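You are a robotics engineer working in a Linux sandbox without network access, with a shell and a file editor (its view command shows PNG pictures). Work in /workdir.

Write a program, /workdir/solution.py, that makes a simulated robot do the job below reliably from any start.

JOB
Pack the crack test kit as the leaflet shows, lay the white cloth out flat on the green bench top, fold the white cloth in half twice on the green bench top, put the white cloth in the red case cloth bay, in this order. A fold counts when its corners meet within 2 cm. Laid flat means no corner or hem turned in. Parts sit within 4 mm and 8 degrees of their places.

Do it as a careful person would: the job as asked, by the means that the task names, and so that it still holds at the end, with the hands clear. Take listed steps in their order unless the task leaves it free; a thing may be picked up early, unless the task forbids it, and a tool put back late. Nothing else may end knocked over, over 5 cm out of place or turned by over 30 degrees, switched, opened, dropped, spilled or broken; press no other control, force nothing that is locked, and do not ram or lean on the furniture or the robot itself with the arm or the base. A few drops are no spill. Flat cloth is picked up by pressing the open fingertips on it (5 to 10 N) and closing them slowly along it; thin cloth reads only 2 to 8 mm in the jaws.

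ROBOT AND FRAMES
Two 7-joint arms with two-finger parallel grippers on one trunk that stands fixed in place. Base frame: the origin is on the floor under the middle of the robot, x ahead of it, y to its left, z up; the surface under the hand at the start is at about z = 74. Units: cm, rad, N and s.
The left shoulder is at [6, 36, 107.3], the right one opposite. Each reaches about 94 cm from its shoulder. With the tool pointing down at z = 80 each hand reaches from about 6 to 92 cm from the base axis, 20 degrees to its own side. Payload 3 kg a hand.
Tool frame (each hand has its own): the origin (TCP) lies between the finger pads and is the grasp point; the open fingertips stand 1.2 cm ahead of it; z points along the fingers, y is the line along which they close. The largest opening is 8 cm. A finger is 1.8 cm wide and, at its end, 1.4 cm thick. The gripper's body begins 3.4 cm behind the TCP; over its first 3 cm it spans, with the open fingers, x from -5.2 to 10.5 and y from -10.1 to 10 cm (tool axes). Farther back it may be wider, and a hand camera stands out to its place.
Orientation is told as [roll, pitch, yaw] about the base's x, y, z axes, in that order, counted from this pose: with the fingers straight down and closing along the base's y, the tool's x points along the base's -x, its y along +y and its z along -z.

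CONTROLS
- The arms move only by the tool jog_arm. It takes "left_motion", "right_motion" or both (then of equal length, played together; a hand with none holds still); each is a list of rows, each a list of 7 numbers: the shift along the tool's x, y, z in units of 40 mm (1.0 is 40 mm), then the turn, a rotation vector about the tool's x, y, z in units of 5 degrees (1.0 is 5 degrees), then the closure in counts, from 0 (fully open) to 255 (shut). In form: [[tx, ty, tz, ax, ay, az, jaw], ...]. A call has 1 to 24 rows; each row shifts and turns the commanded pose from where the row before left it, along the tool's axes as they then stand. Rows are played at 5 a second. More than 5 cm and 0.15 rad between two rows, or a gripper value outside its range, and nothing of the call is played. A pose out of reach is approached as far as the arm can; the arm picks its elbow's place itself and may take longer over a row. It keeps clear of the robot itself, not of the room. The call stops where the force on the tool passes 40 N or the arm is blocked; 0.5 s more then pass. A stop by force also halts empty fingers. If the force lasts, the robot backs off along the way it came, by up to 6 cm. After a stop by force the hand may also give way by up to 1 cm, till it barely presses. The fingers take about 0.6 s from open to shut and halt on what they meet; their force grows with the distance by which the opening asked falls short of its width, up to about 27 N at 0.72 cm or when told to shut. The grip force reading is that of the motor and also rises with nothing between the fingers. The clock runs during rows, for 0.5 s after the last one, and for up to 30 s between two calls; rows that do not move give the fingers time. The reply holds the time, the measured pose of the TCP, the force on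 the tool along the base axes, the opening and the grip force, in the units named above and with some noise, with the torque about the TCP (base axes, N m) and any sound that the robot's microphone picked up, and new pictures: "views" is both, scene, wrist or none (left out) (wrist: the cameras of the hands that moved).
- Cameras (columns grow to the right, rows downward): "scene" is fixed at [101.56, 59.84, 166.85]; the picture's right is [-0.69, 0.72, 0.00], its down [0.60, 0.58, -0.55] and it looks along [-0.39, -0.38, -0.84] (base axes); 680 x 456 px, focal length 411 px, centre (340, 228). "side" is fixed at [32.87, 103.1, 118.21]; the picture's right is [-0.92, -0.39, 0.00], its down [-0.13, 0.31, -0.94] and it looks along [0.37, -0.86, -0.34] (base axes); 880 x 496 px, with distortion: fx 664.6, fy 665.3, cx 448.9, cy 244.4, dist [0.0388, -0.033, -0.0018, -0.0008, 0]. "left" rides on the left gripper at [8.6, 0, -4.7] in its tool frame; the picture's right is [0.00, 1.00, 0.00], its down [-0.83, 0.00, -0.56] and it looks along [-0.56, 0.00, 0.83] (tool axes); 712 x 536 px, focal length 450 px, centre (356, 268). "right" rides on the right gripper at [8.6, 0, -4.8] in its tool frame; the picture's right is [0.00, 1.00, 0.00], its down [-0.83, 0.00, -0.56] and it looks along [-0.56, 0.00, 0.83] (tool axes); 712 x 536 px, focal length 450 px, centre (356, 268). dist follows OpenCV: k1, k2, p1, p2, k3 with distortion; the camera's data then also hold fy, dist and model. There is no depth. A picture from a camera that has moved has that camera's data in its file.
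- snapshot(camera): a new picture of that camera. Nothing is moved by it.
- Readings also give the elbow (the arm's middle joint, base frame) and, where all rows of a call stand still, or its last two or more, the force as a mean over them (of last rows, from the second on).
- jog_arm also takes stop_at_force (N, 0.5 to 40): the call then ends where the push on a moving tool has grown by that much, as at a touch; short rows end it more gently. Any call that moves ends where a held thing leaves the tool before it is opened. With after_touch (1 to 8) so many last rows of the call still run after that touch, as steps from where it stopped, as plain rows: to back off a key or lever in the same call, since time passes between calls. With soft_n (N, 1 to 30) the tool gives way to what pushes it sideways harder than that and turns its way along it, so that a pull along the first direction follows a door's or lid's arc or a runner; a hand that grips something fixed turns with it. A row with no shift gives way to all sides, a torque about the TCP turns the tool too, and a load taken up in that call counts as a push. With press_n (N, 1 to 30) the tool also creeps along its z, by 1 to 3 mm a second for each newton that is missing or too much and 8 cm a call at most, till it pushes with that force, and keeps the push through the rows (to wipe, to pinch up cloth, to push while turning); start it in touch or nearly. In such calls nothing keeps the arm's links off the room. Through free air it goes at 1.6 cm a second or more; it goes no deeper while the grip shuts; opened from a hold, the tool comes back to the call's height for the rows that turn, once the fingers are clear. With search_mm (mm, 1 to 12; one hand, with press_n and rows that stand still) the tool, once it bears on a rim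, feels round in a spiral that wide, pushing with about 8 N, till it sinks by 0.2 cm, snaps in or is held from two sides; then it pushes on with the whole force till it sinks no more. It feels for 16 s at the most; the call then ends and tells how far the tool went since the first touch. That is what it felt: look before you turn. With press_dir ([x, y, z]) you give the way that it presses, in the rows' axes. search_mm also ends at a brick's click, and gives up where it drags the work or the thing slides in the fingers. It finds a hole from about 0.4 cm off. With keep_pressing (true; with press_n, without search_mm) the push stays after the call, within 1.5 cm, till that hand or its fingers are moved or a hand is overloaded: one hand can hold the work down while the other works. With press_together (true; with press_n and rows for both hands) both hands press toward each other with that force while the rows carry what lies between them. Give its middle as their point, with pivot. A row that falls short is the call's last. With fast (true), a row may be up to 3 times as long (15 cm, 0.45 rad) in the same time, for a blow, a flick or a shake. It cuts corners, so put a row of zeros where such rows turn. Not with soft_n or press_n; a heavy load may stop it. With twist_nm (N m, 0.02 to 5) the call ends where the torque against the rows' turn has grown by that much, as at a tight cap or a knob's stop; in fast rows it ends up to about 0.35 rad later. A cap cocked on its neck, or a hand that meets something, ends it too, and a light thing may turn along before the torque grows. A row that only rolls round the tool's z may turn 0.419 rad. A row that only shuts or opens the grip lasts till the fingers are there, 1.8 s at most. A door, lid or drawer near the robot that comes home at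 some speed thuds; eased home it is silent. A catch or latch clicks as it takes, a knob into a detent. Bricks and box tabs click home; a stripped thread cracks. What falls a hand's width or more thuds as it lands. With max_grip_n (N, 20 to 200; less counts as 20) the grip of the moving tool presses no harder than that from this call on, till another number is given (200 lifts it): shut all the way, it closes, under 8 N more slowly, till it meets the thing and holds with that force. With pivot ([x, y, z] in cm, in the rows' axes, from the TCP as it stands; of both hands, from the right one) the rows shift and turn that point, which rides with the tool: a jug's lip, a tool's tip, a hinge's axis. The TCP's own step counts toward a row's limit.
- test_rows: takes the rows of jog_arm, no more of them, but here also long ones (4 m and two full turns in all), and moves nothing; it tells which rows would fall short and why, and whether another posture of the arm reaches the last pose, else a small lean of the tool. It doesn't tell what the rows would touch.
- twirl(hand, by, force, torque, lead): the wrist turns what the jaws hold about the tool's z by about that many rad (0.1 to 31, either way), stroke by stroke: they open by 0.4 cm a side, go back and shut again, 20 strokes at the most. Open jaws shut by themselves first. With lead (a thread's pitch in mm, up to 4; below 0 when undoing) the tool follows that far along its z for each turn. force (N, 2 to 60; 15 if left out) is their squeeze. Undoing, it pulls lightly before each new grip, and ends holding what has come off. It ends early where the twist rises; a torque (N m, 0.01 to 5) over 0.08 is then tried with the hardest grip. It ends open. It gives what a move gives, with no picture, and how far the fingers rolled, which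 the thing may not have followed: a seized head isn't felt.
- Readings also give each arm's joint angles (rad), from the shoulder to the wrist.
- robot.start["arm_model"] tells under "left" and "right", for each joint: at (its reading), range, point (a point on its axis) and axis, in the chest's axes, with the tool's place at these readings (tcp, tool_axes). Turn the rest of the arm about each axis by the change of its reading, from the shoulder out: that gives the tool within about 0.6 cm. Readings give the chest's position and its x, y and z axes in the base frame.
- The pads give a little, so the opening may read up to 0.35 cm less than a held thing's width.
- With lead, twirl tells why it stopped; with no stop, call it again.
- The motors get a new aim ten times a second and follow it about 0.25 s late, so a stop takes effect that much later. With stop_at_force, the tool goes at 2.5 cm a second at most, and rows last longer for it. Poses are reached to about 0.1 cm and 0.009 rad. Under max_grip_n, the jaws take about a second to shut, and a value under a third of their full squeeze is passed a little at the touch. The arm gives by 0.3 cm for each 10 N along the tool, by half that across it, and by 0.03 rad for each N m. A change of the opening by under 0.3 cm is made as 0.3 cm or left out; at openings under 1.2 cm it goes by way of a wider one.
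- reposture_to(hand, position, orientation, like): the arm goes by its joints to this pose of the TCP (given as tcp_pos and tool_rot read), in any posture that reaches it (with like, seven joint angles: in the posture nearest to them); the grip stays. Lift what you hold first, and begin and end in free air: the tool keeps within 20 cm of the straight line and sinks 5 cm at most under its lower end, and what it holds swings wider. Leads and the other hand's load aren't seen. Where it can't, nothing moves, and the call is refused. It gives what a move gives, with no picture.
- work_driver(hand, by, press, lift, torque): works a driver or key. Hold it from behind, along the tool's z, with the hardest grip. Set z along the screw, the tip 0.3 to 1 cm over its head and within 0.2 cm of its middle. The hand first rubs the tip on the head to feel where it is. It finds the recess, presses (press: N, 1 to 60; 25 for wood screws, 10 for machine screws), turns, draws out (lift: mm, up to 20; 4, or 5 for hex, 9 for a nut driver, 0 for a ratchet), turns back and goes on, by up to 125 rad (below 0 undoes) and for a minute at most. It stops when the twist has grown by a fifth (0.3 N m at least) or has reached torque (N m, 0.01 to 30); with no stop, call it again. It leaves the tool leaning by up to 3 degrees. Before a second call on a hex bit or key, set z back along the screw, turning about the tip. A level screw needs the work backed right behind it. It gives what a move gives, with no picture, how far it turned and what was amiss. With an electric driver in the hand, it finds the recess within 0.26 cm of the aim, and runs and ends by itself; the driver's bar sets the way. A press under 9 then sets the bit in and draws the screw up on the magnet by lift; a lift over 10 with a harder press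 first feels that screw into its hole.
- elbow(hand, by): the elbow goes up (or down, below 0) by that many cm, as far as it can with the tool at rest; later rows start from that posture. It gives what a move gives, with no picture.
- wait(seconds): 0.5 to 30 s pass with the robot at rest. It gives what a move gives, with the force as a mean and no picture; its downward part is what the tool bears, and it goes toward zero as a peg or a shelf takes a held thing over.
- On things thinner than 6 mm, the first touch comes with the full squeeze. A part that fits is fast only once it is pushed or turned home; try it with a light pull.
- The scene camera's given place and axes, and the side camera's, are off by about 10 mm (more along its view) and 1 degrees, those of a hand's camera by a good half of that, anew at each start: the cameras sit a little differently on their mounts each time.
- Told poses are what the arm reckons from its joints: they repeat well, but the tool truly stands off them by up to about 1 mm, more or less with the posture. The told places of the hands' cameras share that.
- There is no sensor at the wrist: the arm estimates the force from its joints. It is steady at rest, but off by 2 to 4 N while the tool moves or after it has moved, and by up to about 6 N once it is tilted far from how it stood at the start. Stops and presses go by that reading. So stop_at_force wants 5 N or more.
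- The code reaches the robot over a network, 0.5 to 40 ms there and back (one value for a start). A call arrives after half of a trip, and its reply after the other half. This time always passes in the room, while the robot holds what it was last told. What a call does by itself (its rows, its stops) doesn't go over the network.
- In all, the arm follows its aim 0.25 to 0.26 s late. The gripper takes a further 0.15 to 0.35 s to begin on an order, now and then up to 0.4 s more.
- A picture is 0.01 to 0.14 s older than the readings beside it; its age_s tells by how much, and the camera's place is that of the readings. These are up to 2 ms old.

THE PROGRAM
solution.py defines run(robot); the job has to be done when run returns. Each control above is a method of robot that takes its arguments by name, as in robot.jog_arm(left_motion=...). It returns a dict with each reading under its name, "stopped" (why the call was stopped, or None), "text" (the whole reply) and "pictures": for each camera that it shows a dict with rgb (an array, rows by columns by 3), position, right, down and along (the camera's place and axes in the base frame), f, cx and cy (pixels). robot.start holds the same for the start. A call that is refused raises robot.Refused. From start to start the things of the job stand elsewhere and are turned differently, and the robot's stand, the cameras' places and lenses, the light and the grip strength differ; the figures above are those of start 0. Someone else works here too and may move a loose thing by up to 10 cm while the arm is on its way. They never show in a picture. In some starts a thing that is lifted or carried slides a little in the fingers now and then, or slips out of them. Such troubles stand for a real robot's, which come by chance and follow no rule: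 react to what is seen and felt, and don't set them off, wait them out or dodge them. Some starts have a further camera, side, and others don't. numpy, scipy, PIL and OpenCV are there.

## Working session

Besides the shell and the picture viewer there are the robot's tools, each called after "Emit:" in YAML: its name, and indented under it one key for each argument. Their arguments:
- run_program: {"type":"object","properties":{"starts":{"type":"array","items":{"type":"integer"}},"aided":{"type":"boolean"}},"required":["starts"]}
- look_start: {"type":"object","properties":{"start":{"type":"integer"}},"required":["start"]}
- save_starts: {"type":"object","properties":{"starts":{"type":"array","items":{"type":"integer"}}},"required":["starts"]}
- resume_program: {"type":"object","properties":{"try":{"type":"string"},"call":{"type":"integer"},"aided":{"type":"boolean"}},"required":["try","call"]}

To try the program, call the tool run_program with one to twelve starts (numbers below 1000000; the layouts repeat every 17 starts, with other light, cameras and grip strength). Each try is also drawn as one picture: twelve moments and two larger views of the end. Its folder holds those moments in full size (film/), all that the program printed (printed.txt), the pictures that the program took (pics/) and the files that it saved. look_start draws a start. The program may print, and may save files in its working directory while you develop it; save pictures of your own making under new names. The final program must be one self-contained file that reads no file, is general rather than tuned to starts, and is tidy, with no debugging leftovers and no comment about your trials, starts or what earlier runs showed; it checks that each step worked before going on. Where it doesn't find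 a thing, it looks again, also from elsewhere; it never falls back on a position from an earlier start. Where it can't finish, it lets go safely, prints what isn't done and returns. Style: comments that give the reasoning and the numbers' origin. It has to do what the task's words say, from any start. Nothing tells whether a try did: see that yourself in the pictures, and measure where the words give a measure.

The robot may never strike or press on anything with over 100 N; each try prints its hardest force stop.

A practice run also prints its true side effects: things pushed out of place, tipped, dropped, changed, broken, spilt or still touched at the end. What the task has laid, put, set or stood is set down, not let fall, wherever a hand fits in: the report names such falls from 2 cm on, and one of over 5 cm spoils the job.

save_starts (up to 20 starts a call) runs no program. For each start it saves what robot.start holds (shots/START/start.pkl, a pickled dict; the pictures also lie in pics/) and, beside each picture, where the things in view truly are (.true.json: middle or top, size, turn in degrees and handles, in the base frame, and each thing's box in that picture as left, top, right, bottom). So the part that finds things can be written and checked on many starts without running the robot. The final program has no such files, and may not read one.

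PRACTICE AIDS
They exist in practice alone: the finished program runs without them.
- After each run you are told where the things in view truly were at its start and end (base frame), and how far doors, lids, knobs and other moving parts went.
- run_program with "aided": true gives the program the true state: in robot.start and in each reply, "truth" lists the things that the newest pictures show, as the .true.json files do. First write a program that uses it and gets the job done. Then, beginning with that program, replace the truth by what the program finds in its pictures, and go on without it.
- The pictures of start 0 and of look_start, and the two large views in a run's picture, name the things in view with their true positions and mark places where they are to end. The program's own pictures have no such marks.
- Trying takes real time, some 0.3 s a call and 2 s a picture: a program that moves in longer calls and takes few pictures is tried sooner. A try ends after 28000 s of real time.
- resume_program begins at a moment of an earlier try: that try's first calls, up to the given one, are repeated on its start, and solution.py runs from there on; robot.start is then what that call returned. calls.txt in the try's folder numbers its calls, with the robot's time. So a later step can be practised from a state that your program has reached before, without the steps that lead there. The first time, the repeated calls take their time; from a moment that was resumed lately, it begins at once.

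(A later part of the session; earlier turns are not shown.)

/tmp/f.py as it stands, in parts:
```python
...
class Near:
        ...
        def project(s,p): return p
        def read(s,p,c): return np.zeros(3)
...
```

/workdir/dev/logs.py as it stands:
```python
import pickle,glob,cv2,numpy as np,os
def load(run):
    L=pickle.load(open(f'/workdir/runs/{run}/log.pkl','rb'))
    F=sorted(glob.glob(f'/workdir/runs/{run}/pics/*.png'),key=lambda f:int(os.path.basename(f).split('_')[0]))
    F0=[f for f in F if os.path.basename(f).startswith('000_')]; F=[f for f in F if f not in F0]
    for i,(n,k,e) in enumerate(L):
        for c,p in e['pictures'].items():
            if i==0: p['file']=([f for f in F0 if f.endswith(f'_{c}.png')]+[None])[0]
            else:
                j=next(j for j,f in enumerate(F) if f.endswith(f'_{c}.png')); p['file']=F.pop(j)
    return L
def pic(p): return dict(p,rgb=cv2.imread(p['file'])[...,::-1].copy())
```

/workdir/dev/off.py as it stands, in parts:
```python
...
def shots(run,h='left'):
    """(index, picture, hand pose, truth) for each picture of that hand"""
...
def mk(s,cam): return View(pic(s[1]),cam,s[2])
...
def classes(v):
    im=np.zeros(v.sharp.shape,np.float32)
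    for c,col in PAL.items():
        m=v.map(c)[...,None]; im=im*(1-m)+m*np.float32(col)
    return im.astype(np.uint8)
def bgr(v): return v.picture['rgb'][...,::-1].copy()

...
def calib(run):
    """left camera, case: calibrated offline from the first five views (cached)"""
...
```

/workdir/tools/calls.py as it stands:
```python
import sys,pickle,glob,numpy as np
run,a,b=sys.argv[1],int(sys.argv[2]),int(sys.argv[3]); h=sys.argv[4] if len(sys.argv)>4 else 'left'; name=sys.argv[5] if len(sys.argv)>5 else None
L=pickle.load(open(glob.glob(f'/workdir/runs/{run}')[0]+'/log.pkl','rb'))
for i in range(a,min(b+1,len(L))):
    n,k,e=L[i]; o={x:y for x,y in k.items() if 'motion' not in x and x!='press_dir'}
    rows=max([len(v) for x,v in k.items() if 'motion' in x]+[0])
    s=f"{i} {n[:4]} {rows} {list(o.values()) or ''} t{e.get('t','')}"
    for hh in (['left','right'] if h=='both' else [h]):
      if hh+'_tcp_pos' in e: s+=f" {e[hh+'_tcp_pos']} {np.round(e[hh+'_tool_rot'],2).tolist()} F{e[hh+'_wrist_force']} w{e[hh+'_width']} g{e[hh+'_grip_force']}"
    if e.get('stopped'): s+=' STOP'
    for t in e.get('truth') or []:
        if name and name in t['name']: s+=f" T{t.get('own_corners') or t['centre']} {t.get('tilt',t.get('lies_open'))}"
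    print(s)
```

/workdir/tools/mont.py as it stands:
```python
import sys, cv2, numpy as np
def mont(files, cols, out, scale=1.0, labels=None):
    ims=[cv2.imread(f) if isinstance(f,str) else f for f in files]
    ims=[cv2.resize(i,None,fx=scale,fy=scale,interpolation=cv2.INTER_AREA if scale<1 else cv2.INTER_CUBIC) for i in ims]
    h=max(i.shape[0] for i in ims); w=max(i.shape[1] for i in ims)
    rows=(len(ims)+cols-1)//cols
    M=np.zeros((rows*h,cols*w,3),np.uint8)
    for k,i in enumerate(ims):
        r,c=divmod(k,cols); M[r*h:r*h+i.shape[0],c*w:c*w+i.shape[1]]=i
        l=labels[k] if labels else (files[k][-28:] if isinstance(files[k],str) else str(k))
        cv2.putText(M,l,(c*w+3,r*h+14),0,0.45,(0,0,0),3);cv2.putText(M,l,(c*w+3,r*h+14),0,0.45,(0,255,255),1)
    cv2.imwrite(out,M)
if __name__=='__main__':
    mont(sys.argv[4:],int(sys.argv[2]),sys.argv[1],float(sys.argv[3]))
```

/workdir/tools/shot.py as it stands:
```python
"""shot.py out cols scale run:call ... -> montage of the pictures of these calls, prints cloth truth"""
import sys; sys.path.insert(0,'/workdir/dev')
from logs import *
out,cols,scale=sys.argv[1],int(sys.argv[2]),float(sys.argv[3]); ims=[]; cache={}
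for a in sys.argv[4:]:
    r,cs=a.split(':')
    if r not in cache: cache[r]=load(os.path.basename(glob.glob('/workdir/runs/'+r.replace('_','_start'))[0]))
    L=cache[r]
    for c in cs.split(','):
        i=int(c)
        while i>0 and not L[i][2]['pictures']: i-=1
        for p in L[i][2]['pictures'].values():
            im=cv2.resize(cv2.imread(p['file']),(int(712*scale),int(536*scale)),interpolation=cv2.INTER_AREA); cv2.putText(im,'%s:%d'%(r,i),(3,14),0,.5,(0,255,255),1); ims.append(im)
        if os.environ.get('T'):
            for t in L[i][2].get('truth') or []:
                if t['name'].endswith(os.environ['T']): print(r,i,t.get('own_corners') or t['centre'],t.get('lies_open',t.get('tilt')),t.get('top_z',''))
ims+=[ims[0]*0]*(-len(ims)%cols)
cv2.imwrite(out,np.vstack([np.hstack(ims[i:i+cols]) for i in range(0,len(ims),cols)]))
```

```bash
cd /workdir && python tools/calls.py 054_start52 117 127 left brush | cut -c1-230; python tools/calls.py 054_start52 162 169 left brush | cut -c1-230; echo; python tools/calls.py 054_start66 101 110 left brush | cut -c1-230;  python tools/calls.py 054_start66 137 145 left brush | cut -c1-230; head -22 runs/054_start55/notes.txt | cut -c1-200; python tools/shot.py view/a.png 3 0.6 054_52:122,125,167 054_66:140,143 054_55:99
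```

```text
117 jog_ 13  t198.1 [40.3, -16.89, 111.52] [-0.0, 0.49, -1.31] F[-0.3, 1.9, -1.9] w8.0 g0.0 T[40.2, -16.1, 76.0] 0
118 snap 0 ['left'] t T[40.2, -16.1, 76.0] 0
119 jog_ 10  t200.9 [40.08, -16.12, 82.27] [0.0, -0.0, -2.12] F[-1.5, -0.1, 2.7] w8.0 g0.1 T[40.2, -16.1, 76.0] 0
120 snap 0 ['left'] t T[40.2, -16.1, 76.0] 0
121 jog_ 5 [8] t204.0 [40.03, -16.03, 76.27] [-0.0, -0.0, -2.11] F[-1.2, 0.8, 0.9] w4.1 g0.1 T[40.2, -16.1, 76.0] 0
122 snap 0 ['left'] t T[40.2, -16.1, 76.0] 0
123 jog_ 1  t205.5 [40.03, -16.03, 76.3] [0.0, -0.0, -2.11] F[-0.8, 0.1, 0.9] w2.57 g23.8 T[40.1, -16.0, 76.0] 0
124 jog_ 3  t206.6 [40.04, -15.96, 79.27] [-0.0, -0.0, -2.11] F[-2.3, 0.5, -0.5] w2.57 g24.1 T[40.1, -15.9, 79.0] 0
125 snap 0 ['left'] t T[40.1, -15.9, 79.0] 0
126 jog_ 18  t209.8 [42.3, -0.97, 85.28] [0.0, -0.0, -1.05] F[0.1, 0.8, -0.4] w0.0 g14.7 STOP T[41.7, -4.3, 76.0] 0
127 jog_ 1  t211.3 [42.32, -0.97, 85.29] [0.0, -0.0, -1.05] F[0.1, 0.5, -0.2] w8.0 g0.1 T[41.7, -4.3, 76.0] 0
162 snap 0 ['left'] t T[40.3, -11.3, 76.0] 0
163 jog_ 5 [8] t277.8 [40.2, -11.33, 76.28] [-0.0, 0.0, -0.87] F[-0.2, 2.0, 1.6] w4.14 g0.1 T[40.3, -11.3, 76.0] 0
164 snap 0 ['left'] t T[40.3, -11.3, 76.0] 0
165 jog_ 1  t279.1 [40.2, -11.32, 76.27] [-0.0, 0.0, -0.87] F[-0.2, 2.0, 1.6] w2.57 g24.0 T[40.2, -11.4, 76.0] 0
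166 jog_ 3  t280.2 [40.18, -11.28, 79.24] [-0.0, 0.0, -0.87] F[-1.4, 0.5, 0.3] w2.57 g24.4 T[40.2, -11.3, 79.0] 0
167 snap 0 ['left'] t T[40.2, -11.3, 79.0] 0
168 jog_ 10  t281.9 [40.63, -8.32, 85.28] [0.0, -0.01, -0.76] F[-0.3, 1.1, 0.5] w0.0 g12.4 STOP T[44.9, -7.9, 75.5] 88
169 jog_ 1  t283.2 [40.62, -8.29, 85.24] [0.0, -0.01, -0.76] F[-0.3, 0.7, 1.2] w8.0 g0.0 T[44.9, -7.9, 75.3] 90

101 snap 0 ['left'] t T[70.7, 7.7, 76.0] 0
102 jog_ 15  t174.6 [53.58, 28.91, 82.75] [0.0, -0.15, 0.7] F[-1.4, 0.0, -1.1] w2.94 g38.7 T[70.7, 7.7, 76.0] 0
103 snap 0 ['left'] t T[70.7, 7.7, 76.0] 0
104 jog_ 3 [6] t176.5 [53.54, 28.74, 80.22] [0.0, -0.15, 0.69] F[-0.2, -0.2, -1.2] w2.93 g38.7 T[70.7, 7.7, 76.0] 0
105 jog_ 1  t177.2 [53.44, 28.67, 80.2] [0.0, -0.15, 0.69] F[0.5, 0.1, -1.2] w2.93 g39.2 T[70.7, 7.7, 76.0] 0
106 jog_ 1  t177.9 [53.5, 28.58, 80.22] [0.0, -0.15, 0.69] F[0.4, 0.4, -0.8] w2.93 g39.0 T[70.7, 7.7, 76.0] 0
107 jog_ 9 [6] t179.1 [53.44, 28.59, 79.8] [0.0, -0.15, 0.69] F[-0.8, 0.7, -1.5] w2.93 g38.6 STOP T[70.7, 7.7, 76.0] 0
108 jog_ 1  t179.8 [53.46, 28.6, 80.4] [0.0, -0.15, 0.69] F[-0.8, 0.2, -3.2] w2.93 g39.2 T[70.7, 7.7, 76.0] 0
109 jog_ 1 [6] t180.6 [53.28, 28.7, 80.4] [0.0, -0.15, 0.69] F[0.2, -0.7, -2.9] w2.93 g38.7 T[70.7, 7.7, 76.0] 0
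110 jog_ 1  t181.3 [53.27, 28.69, 80.4] [0.0, -0.15, 0.69] F[0.2, -0.7, -2.9] w2.93 g38.7 T[70.7, 7.7, 76.0] 0
137 jog_ 19  t227.9 [77.5, 8.68, 82.36] [-0.0, -0.0, 0.37] F[-0.5, -0.7, -0.7] w7.99 g0.1 T[77.4, 8.7, 76.0] 0
138 snap 0 ['left'] t T[77.4, 8.7, 76.0] 0
139 jog_ 5 [8] t231.0 [77.18, 8.69, 76.36] [-0.0, -0.0, 0.38] F[0.8, -0.4, -0.2] w4.09 g0.0 T[77.4, 8.7, 76.0] 0
140 snap 0 ['left'] t T[77.4, 8.7, 76.0] 0
141 jog_ 1  t232.7 [77.2, 8.72, 76.35] [-0.0, -0.0, 0.38] F[0.9, -0.4, 0.0] w2.56 g39.3 T[77.4, 8.8, 76.0] 0
142 jog_ 3  t233.8 [77.22, 8.74, 79.31] [-0.0, 0.0, 0.38] F[-1.5, -0.6, -2.0] w2.56 g38.7 T[77.4, 8.8, 79.0] 0
143 snap 0 ['left'] t T[77.4, 8.8, 79.0] 0
144 jog_ 13  t236.6 [56.52, 21.46, 85.37] [-0.0, -0.0, 0.14] F[0.3, -0.2, -1.1] w0.0 g23.0 STOP T[62.1, 19.9, 75.3] 90
145 jog_ 1  t237.9 [56.48, 21.49, 85.38] [-0.0, -0.0, 0.14] F[0.9, 0.1, -0.8] w7.99 g0.0 T[62.1, 19.9, 75.3] 90
[0 0s] VAR {'two stage': True, 'gap1': 5.0, 'end': (2.9, 3.6, 4.4), 'off': 2.5, 'wall': [(2.6, 2.0), (3.2, 2.6), (4.2, 3.4)]}
[3 5s] Case.fitted  -> (case[54.87, 30.95] -0.002 0.86)
[11 17s] Case.fitted  -> (case[54.88, 30.95] -0.002 0.86)
[11 17s] Case.fitted  -> (case[54.59, 30.12] -0.001 0.71)
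[11 17s] Case.fitted  -> (case[55.2, 31.02] -0.003 0.69)
[11 17s] Case.fitted  -> (case[56.17, 30.52] -0.005 0.72)
[11 17s] Case.fitted  -> (case[55.99, 29.44] -0.003 0.69)
[11 17s] calibrate  -> (case[55.49, 30.11] -0.000 1.00)
[16 36s] Case.fitted  -> (case[55.93, 30.39] -0.003 0.75)
[16 36s] Case.fitted  -> (case[55.46, 30.4] -0.002 0.78)
[16 36s] calibrate  -> (case[55.49, 30.11] -0.000 1.00)
[24 54s] search_part  -> (blue can[42.83, -0.06, 74.0] 0.89)
[24 54s] search_part  -> (red can[51.53, 7.17, 74.0] 0.92)
[24 54s] search_part  -> (white can[62.81, 5.46, 74.0] 0.98)
[24 54s] search_part  -> (torch[75.18, 5.08, 74.0] 0.81)
[24 54s] search_part  -> (magnifier[64.97, -1.57, 74.0] 0.58)
[24 54s] search_part  -> (brush[52.75, -4.48, 74.0]y1.04 0.99)
[30 64s] search_part  -> (magnifier[64.79, -1.53, 74.0] 0.48)
[30 64s] search_part  -> (magnifier[69.37, 39.83, 79.98] up[0.13, 0.99, -0.1] 0.52)
[30 64s] mounts [-0.58  0.13 -0.59 -0.01 -0.01 -0.  ] [ 0.04 -0.24  0.51  0.   -0.01 -0.01]
[30 64s] plan_transfer  -> (0.25 P[42.8, -0.1, 86.5] y-0.30 t0.00 r0.00 g6.4 P[67.5, 40.6, 86.9] y-0.30 t0.00 r0.00 g5.6)
[37 91s] find_in_fingers (blue can[42.73, -0.11, 77.02] 0.10 False) -> (blue can[42.72, -0.09, 77.02] 0.97)
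```

View /workdir/view/a.png

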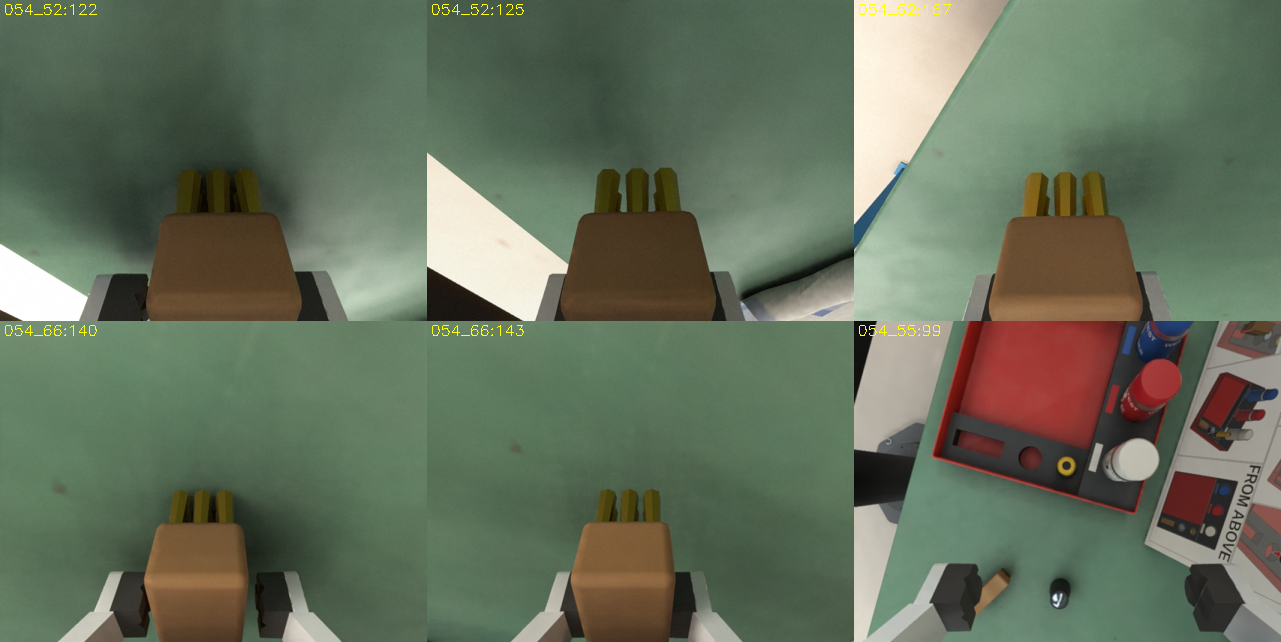

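```bash
cd /workdir && cat > tools/slips.py <<'E'
import sys,pickle,glob,numpy as np
from scipy.spatial.transform import Rotation as R
for pat in sys.argv[1:]:
  for d in sorted(glob.glob('/workdir/runs/%s_start*'%pat)):
    try: L=pickle.load(open(d+'/log.pkl','rb'))
    except Exception: continue
    held=None; out=[]; last={}
    for i,(n,k,e) in enumerate(L):
        T={t['name']:t for t in e.get('truth') or []}
        for nm,t in T.items():
            if 'centre' in t and 'cloth' not in nm:
                c=np.array(t['centre'])
                if nm in last and nm!=(held or [None])[0] and np.linalg.norm(c-last[nm])>2.5: out.append('%d:MOVED %s %.1f'%(i,nm[-12:],np.linalg.norm(c-last[nm])))
                last[nm]=c
        if 'left_tcp_pos' not in e: continue
        p=np.array(e['left_tcp_pos'])
        if held is None and e['left_width']>2 and e['left_grip_force']>10:
            c=[(np.linalg.norm(np.array(t['centre'])[:2]-p[:2]),nm) for nm,t in T.items() if 'centre' in t and 'cloth' not in nm]
            if c and min(c)[0]<3: nm=min(c)[1]; held=[nm,p[2]-T[nm]['centre'][2],p[2],e['t']]
        elif held:
            if held[0] in T and (e['left_grip_force']>10):
                dz=p[2]-T[held[0]]['centre'][2]
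                if abs(dz-held[1])>.35: out.append('%d:%s %.1f (lift %.1f, %.0fs)'%(i,held[0][-12:],dz-held[1],p[2]-held[2],e['t']-held[3])); held[1]=dz
            if e['left_grip_force']<10 or e['left_width']<1: held=None
    print(d.split('/')[-1],'; '.join(out))
E
python tools/slips.py 012 047 054; python tools/shot.py view/a.png 3 0.6 054_55:20,22,24,26,28,30
```

```text
012_start17 
012_start18 
012_start20 
012_start21 114: block brush 7.1 (lift 6.4, 2s)
012_start22 
012_start24 
012_start25 
012_start26 
012_start27 60:eveloper can 1.9 (lift 2.0, 2s); 62:eveloper can -0.5 (lift 6.1, 4s); 63:eveloper can -0.4 (lift 5.6, 5s); 80:ection torch 1.9 (lift 2.0, 1s); 82:ection torch 2.5 (lift 4.1, 3s)
012_start28 
012_start30 
012_start31 59:eveloper can 2.1 (lift 2.1, 1s); 61:eveloper can -0.5 (lift 6.3, 3s); 62:eveloper can -0.7 (lift 6.0, 4s); 72:MOVED eveloper can 5.3
047_start34 
047_start35 
047_start37 32: cleaner can 0.4 (lift 7.0, 5s); 69:eveloper can 0.4 (lift 4.5, 7s)
047_start38 108:MOVED  block brush 5.9
047_start39 111:MOVED  block brush 6.8
047_start42 66:eveloper can 0.4 (lift 3.0, 2s)
047_start44 120:MOVED  block brush 6.5
047_start45 118:MOVED  block brush 3.0; 120:MOVED  block brush 15.5
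047_start46 
047_start48 73:eveloper can 8.9 (lift 8.9, 3s); 87:eveloper can 0.4 (lift 7.0, 3s)
047_start49 55:red dye can 0.4 (lift 7.6, 5s)
047_start50 68:eveloper can 0.5 (lift 7.0, 4s); 148: block brush 14.2 (lift 13.5, 3s)
054_start51 
054_start52 126: block brush 9.0 (lift 9.0, 4s); 143:MOVED  block brush 6.3; 168: block brush 9.5 (lift 9.0, 3s)
054_start53 
054_start54 133:MOVED  block brush 6.4
054_start55 
054_start56 
054_start59 65:eveloper can 0.5 (lift 6.8, 6s)
054_start61 
054_start62 49:red dye can 0.6 (lift 7.0, 5s); 111:MOVED  block brush 8.2
054_start65 
054_start66 119:MOVED  block brush 6.3; 144: block brush 9.7 (lift 9.0, 4s)
054_start67 
```

View /workdir/view/a.png

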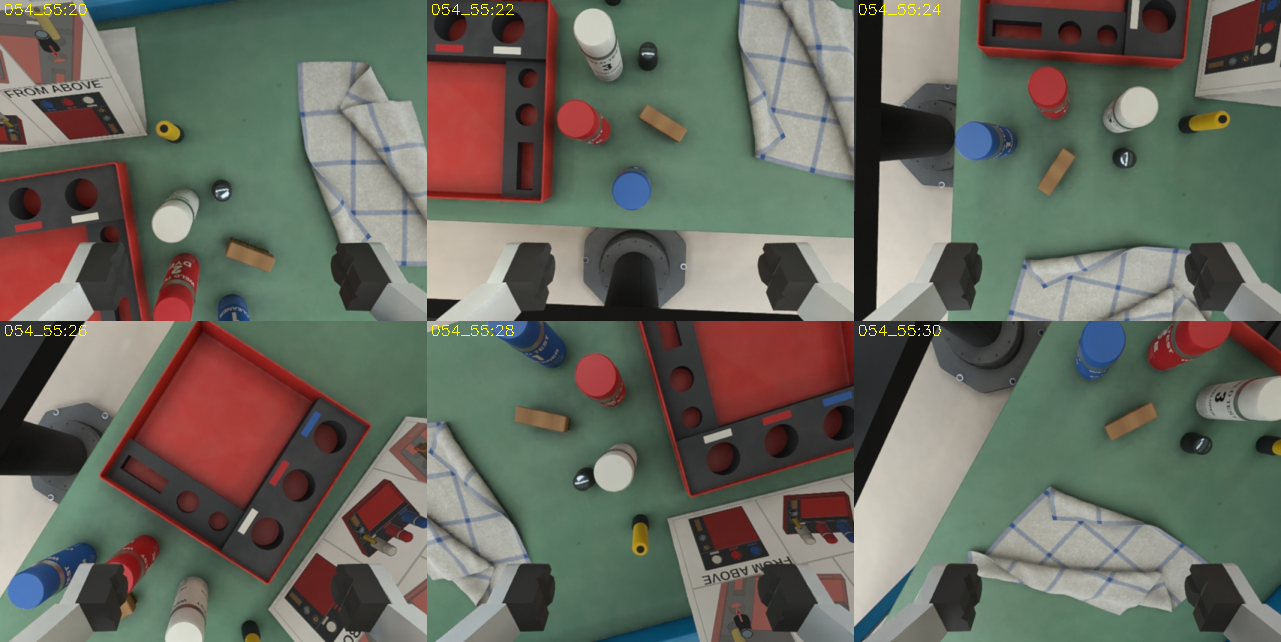

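```bash
cd /workdir && cat dev/off.py dev/logs.py; python tools/shot.py view/a.png 3 0.6 054_52:182,184,186,194 054_66:158,170; T=brush python tools/shot.py view/b.png 3 0.6 054_52:186 054_66:158 047_50:160; python - <<'E'
import pickle
for r in ('054_start52','054_start66'):
    L=pickle.load(open('runs/%s/log.pkl'%r,'rb'))
    for n,k,e in L[::-1]:
        c=[t for t in e.get('truth') or [] if 'brush' in t['name'] and 'centre' in t]
        if c: print(c); break
E
```

```text
import sys,glob,time; sys.path.insert(0,'/workdir/dev'); sys.path.insert(0,'/workdir/tools')
from logs import load,pic
from mont import mont
for f in sorted(glob.glob('/workdir/dev/m[0-9]*_*.py')): exec(compile(open(f).read(),f,'exec'))
np.set_printoptions(precision=2,suppress=True,linewidth=170)
def shots(run,h='left'):
    """(index, picture, hand pose, truth) for each picture of that hand"""
    L=load(run); out=[]; last=None
    for i,(n,k,e) in enumerate(L):
        if h+'_tcp_pos' in e: last=e
        if h in e['pictures'] and e['pictures'][h].get('file'):
            r,p,y=last[h+'_tool_rot']
            out.append((i,e['pictures'][h],Pose(np.array(last[h+'_tcp_pos']),y,-p,r,last[h+'_width']),{t['name']:t for t in e.get('truth',[])}))
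    return out
def mk(s,cam): return View(pic(s[1]),cam,s[2])
PAL=dict(bench=(0,130,0),red=(0,0,255),blue=(255,0,0),yellow=(0,255,255),wood=(0,110,200),white=(255,255,255),dark=(110,110,110))
def classes(v):
    im=np.zeros(v.sharp.shape,np.float32)
    for c,col in PAL.items():
        m=v.map(c)[...,None]; im=im*(1-m)+m*np.float32(col)
    return im.astype(np.uint8)
def bgr(v): return v.picture['rgb'][...,::-1].copy()

def draw(im,v,P,shown=None,col=(0,255,255),mount=None):
    uv=v.project(P,mount)
    for i,q in enumerate(uv):
        if (shown is None or shown[i]) and abs(q).max()<3000: cv2.circle(im,(int(q[0]*16),int(q[1]*16)),16,col,-1,cv2.LINE_AA,4)
    return im
NAMES={'blue can':'blue cleaner can','red can':'red dye can','white can':'white developer can','torch':'inspection torch','magnifier':'stand magnifier','brush':'brass block brush'}
def mounts(run):
    import re
    for l in open(f'/workdir/runs/{run}/notes.txt'):
        if 'mounts' in l: return [np.array(m.split(),float) for m in re.findall(r'\[([^\]]*)\]',l)[1:]]
def calib(run):
    """left camera, case: calibrated offline from the first five views (cached)"""
    import pickle,os
    f=f'/tmp/cal_{run}.pkl'; S=shots(run); cam=Camera(); V=[mk(x,cam) for x in S[1:6]]
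    if not os.path.exists(f):
        case,_=calibrate(V,search_case(V[:1])[0],(1,1,.05),()); m=cam.mount
        R=shots(run,'right'); rc=Camera()
        if len(R)>2: calibrate([mk(x,rc) for x in R[1:3]],case,(0,0,0),())
        pickle.dump((m,case.middle,case.yaw,rc.mount,rc.bench),open(f,'wb'))
    m,c,y,rm,rb=pickle.load(open(f,'rb')); cam.mount=m; rc=Camera(); rc.mount=rm; rc.bench=rb
    return cam,Case(c,y),rc
def tpart(k,t): return Part(k,np.array(t['centre'])-UP*t['size'][2]/2,turn_z(math.radians(t['yaw']+90)))
def overlay(v,p,im=None,col=(0,255,255)):
    E=p.own_edges(v.eye).placed(*p.frame); return draw(bgr(v) if im is None else im,v,E.points,E.shown,col)
import pickle,glob,cv2,numpy as np,os
def load(run):
    L=pickle.load(open(f'/workdir/runs/{run}/log.pkl','rb'))
    F=sorted(glob.glob(f'/workdir/runs/{run}/pics/*.png'),key=lambda f:int(os.path.basename(f).split('_')[0]))
    F0=[f for f in F if os.path.basename(f).startswith('000_')]; F=[f for f in F if f not in F0]
    for i,(n,k,e) in enumerate(L):
        for c,p in e['pictures'].items():
            if i==0: p['file']=([f for f in F0 if f.endswith(f'_{c}.png')]+[None])[0]
            else:
                j=next(j for j,f in enumerate(F) if f.endswith(f'_{c}.png')); p['file']=F.pop(j)
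    return L
def pic(p): return dict(p,rgb=cv2.imread(p['file'])[...,::-1].copy())
054_52 186 [44.9, -7.9, 75.3] 90 
054_66 158 [62.1, 19.9, 75.3] 90 
047_50 159 [76.4, 7.2, 75.3] 90 
[{'name': 'brass block brush', 'centre': [44.9, -7.9, 75.3], 'size': [2.6, 8.0, 4.0], 'yaw': 26.0, 'tilt': 90, 'foot_top_z': [74.0, 76.6]}]
[{'name': 'brass block brush', 'centre': [62.1, 19.9, 75.3], 'size': [2.6, 8.0, 4.0], 'yaw': -69.0, 'tilt': 90, 'foot_top_z': [74.0, 76.6]}]
```

View /workdir/view/a.png

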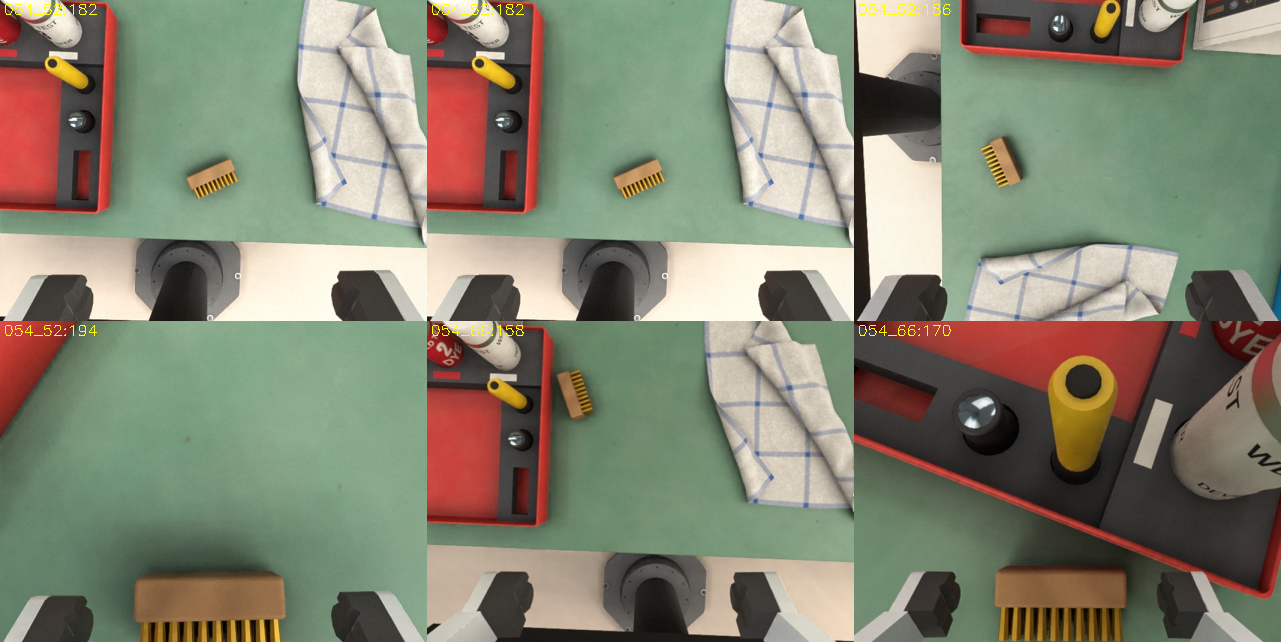

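```bash
cd /workdir && cat > /tmp/o.py <<'E'
exec(open('/workdir/dev/off.py').read())
ims=[]
for run,idx,xy in (('054_start55',(20,22,24),(64.2,-1.6,76.5)),('054_start52',(182,186),(44.9,-7.9,75.3)),('054_start66',(158,),(62.1,19.9,75.3)),('047_start50',(159,),(76.4,7.2,75.3))):
    cam,case,rc=calib(run); S={s[0]:s for s in shots(run)}
    for i in idx:
        i=max(j for j in S if j<=i); v=mk(S[i],cam); u=v.project(np.array(xy)).astype(int)
        a=np.pad(bgr(v),((60,60),(60,60),(0,0)))[u[1]+10:u[1]+110,u[0]+10:u[0]+110]; b=np.pad(classes(v),((60,60),(60,60),(0,0)))[u[1]+10:u[1]+110,u[0]+10:u[0]+110]
        ims.append(cv2.resize(np.vstack([a,b]),None,fx=1.9,fy=1.9,interpolation=cv2.INTER_NEAREST))
        if '55' in run: print(v.tones[u[1]-12:u[1]+13:6,u[0]].round(2).tolist())
cv2.imwrite('/workdir/view/a.png',np.hstack(ims))
E
python /tmp/o.py
```

```text
[[0.17000000178813934, 0.09000000357627869, -0.8799999952316284], [0.15000000596046448, 0.14000000059604645, -0.38999998569488525], [0.18000000715255737, 0.20000000298023224, 0.41999998688697815], [0.14000000059604645, 0.23999999463558197, 0.28999999165534973], [0.1599999964237213, 0.2199999988079071, 0.49000000953674316]]
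[[0.12999999523162842, 0.10999999940395355, -0.3799999952316284], [0.14000000059604645, 0.20000000298023224, 0.23999999463558197], [0.10999999940395355, 0.2199999988079071, -0.17000000178813934], [0.20999999344348907, 0.18000000715255737, -0.8600000143051147], [0.1899999976158142, 0.10999999940395355, -1.2899999618530273]]
[[0.18000000715255737, 0.17000000178813934, -0.6000000238418579], [0.12999999523162842, 0.20999999344348907, -0.10000000149011612], [0.10999999940395355, 0.2199999988079071, -0.03999999910593033], [0.11999999731779099, 0.2199999988079071, 0.27000001072883606], [0.20000000298023224, 0.20000000298023224, -0.05000000074505806]]
```

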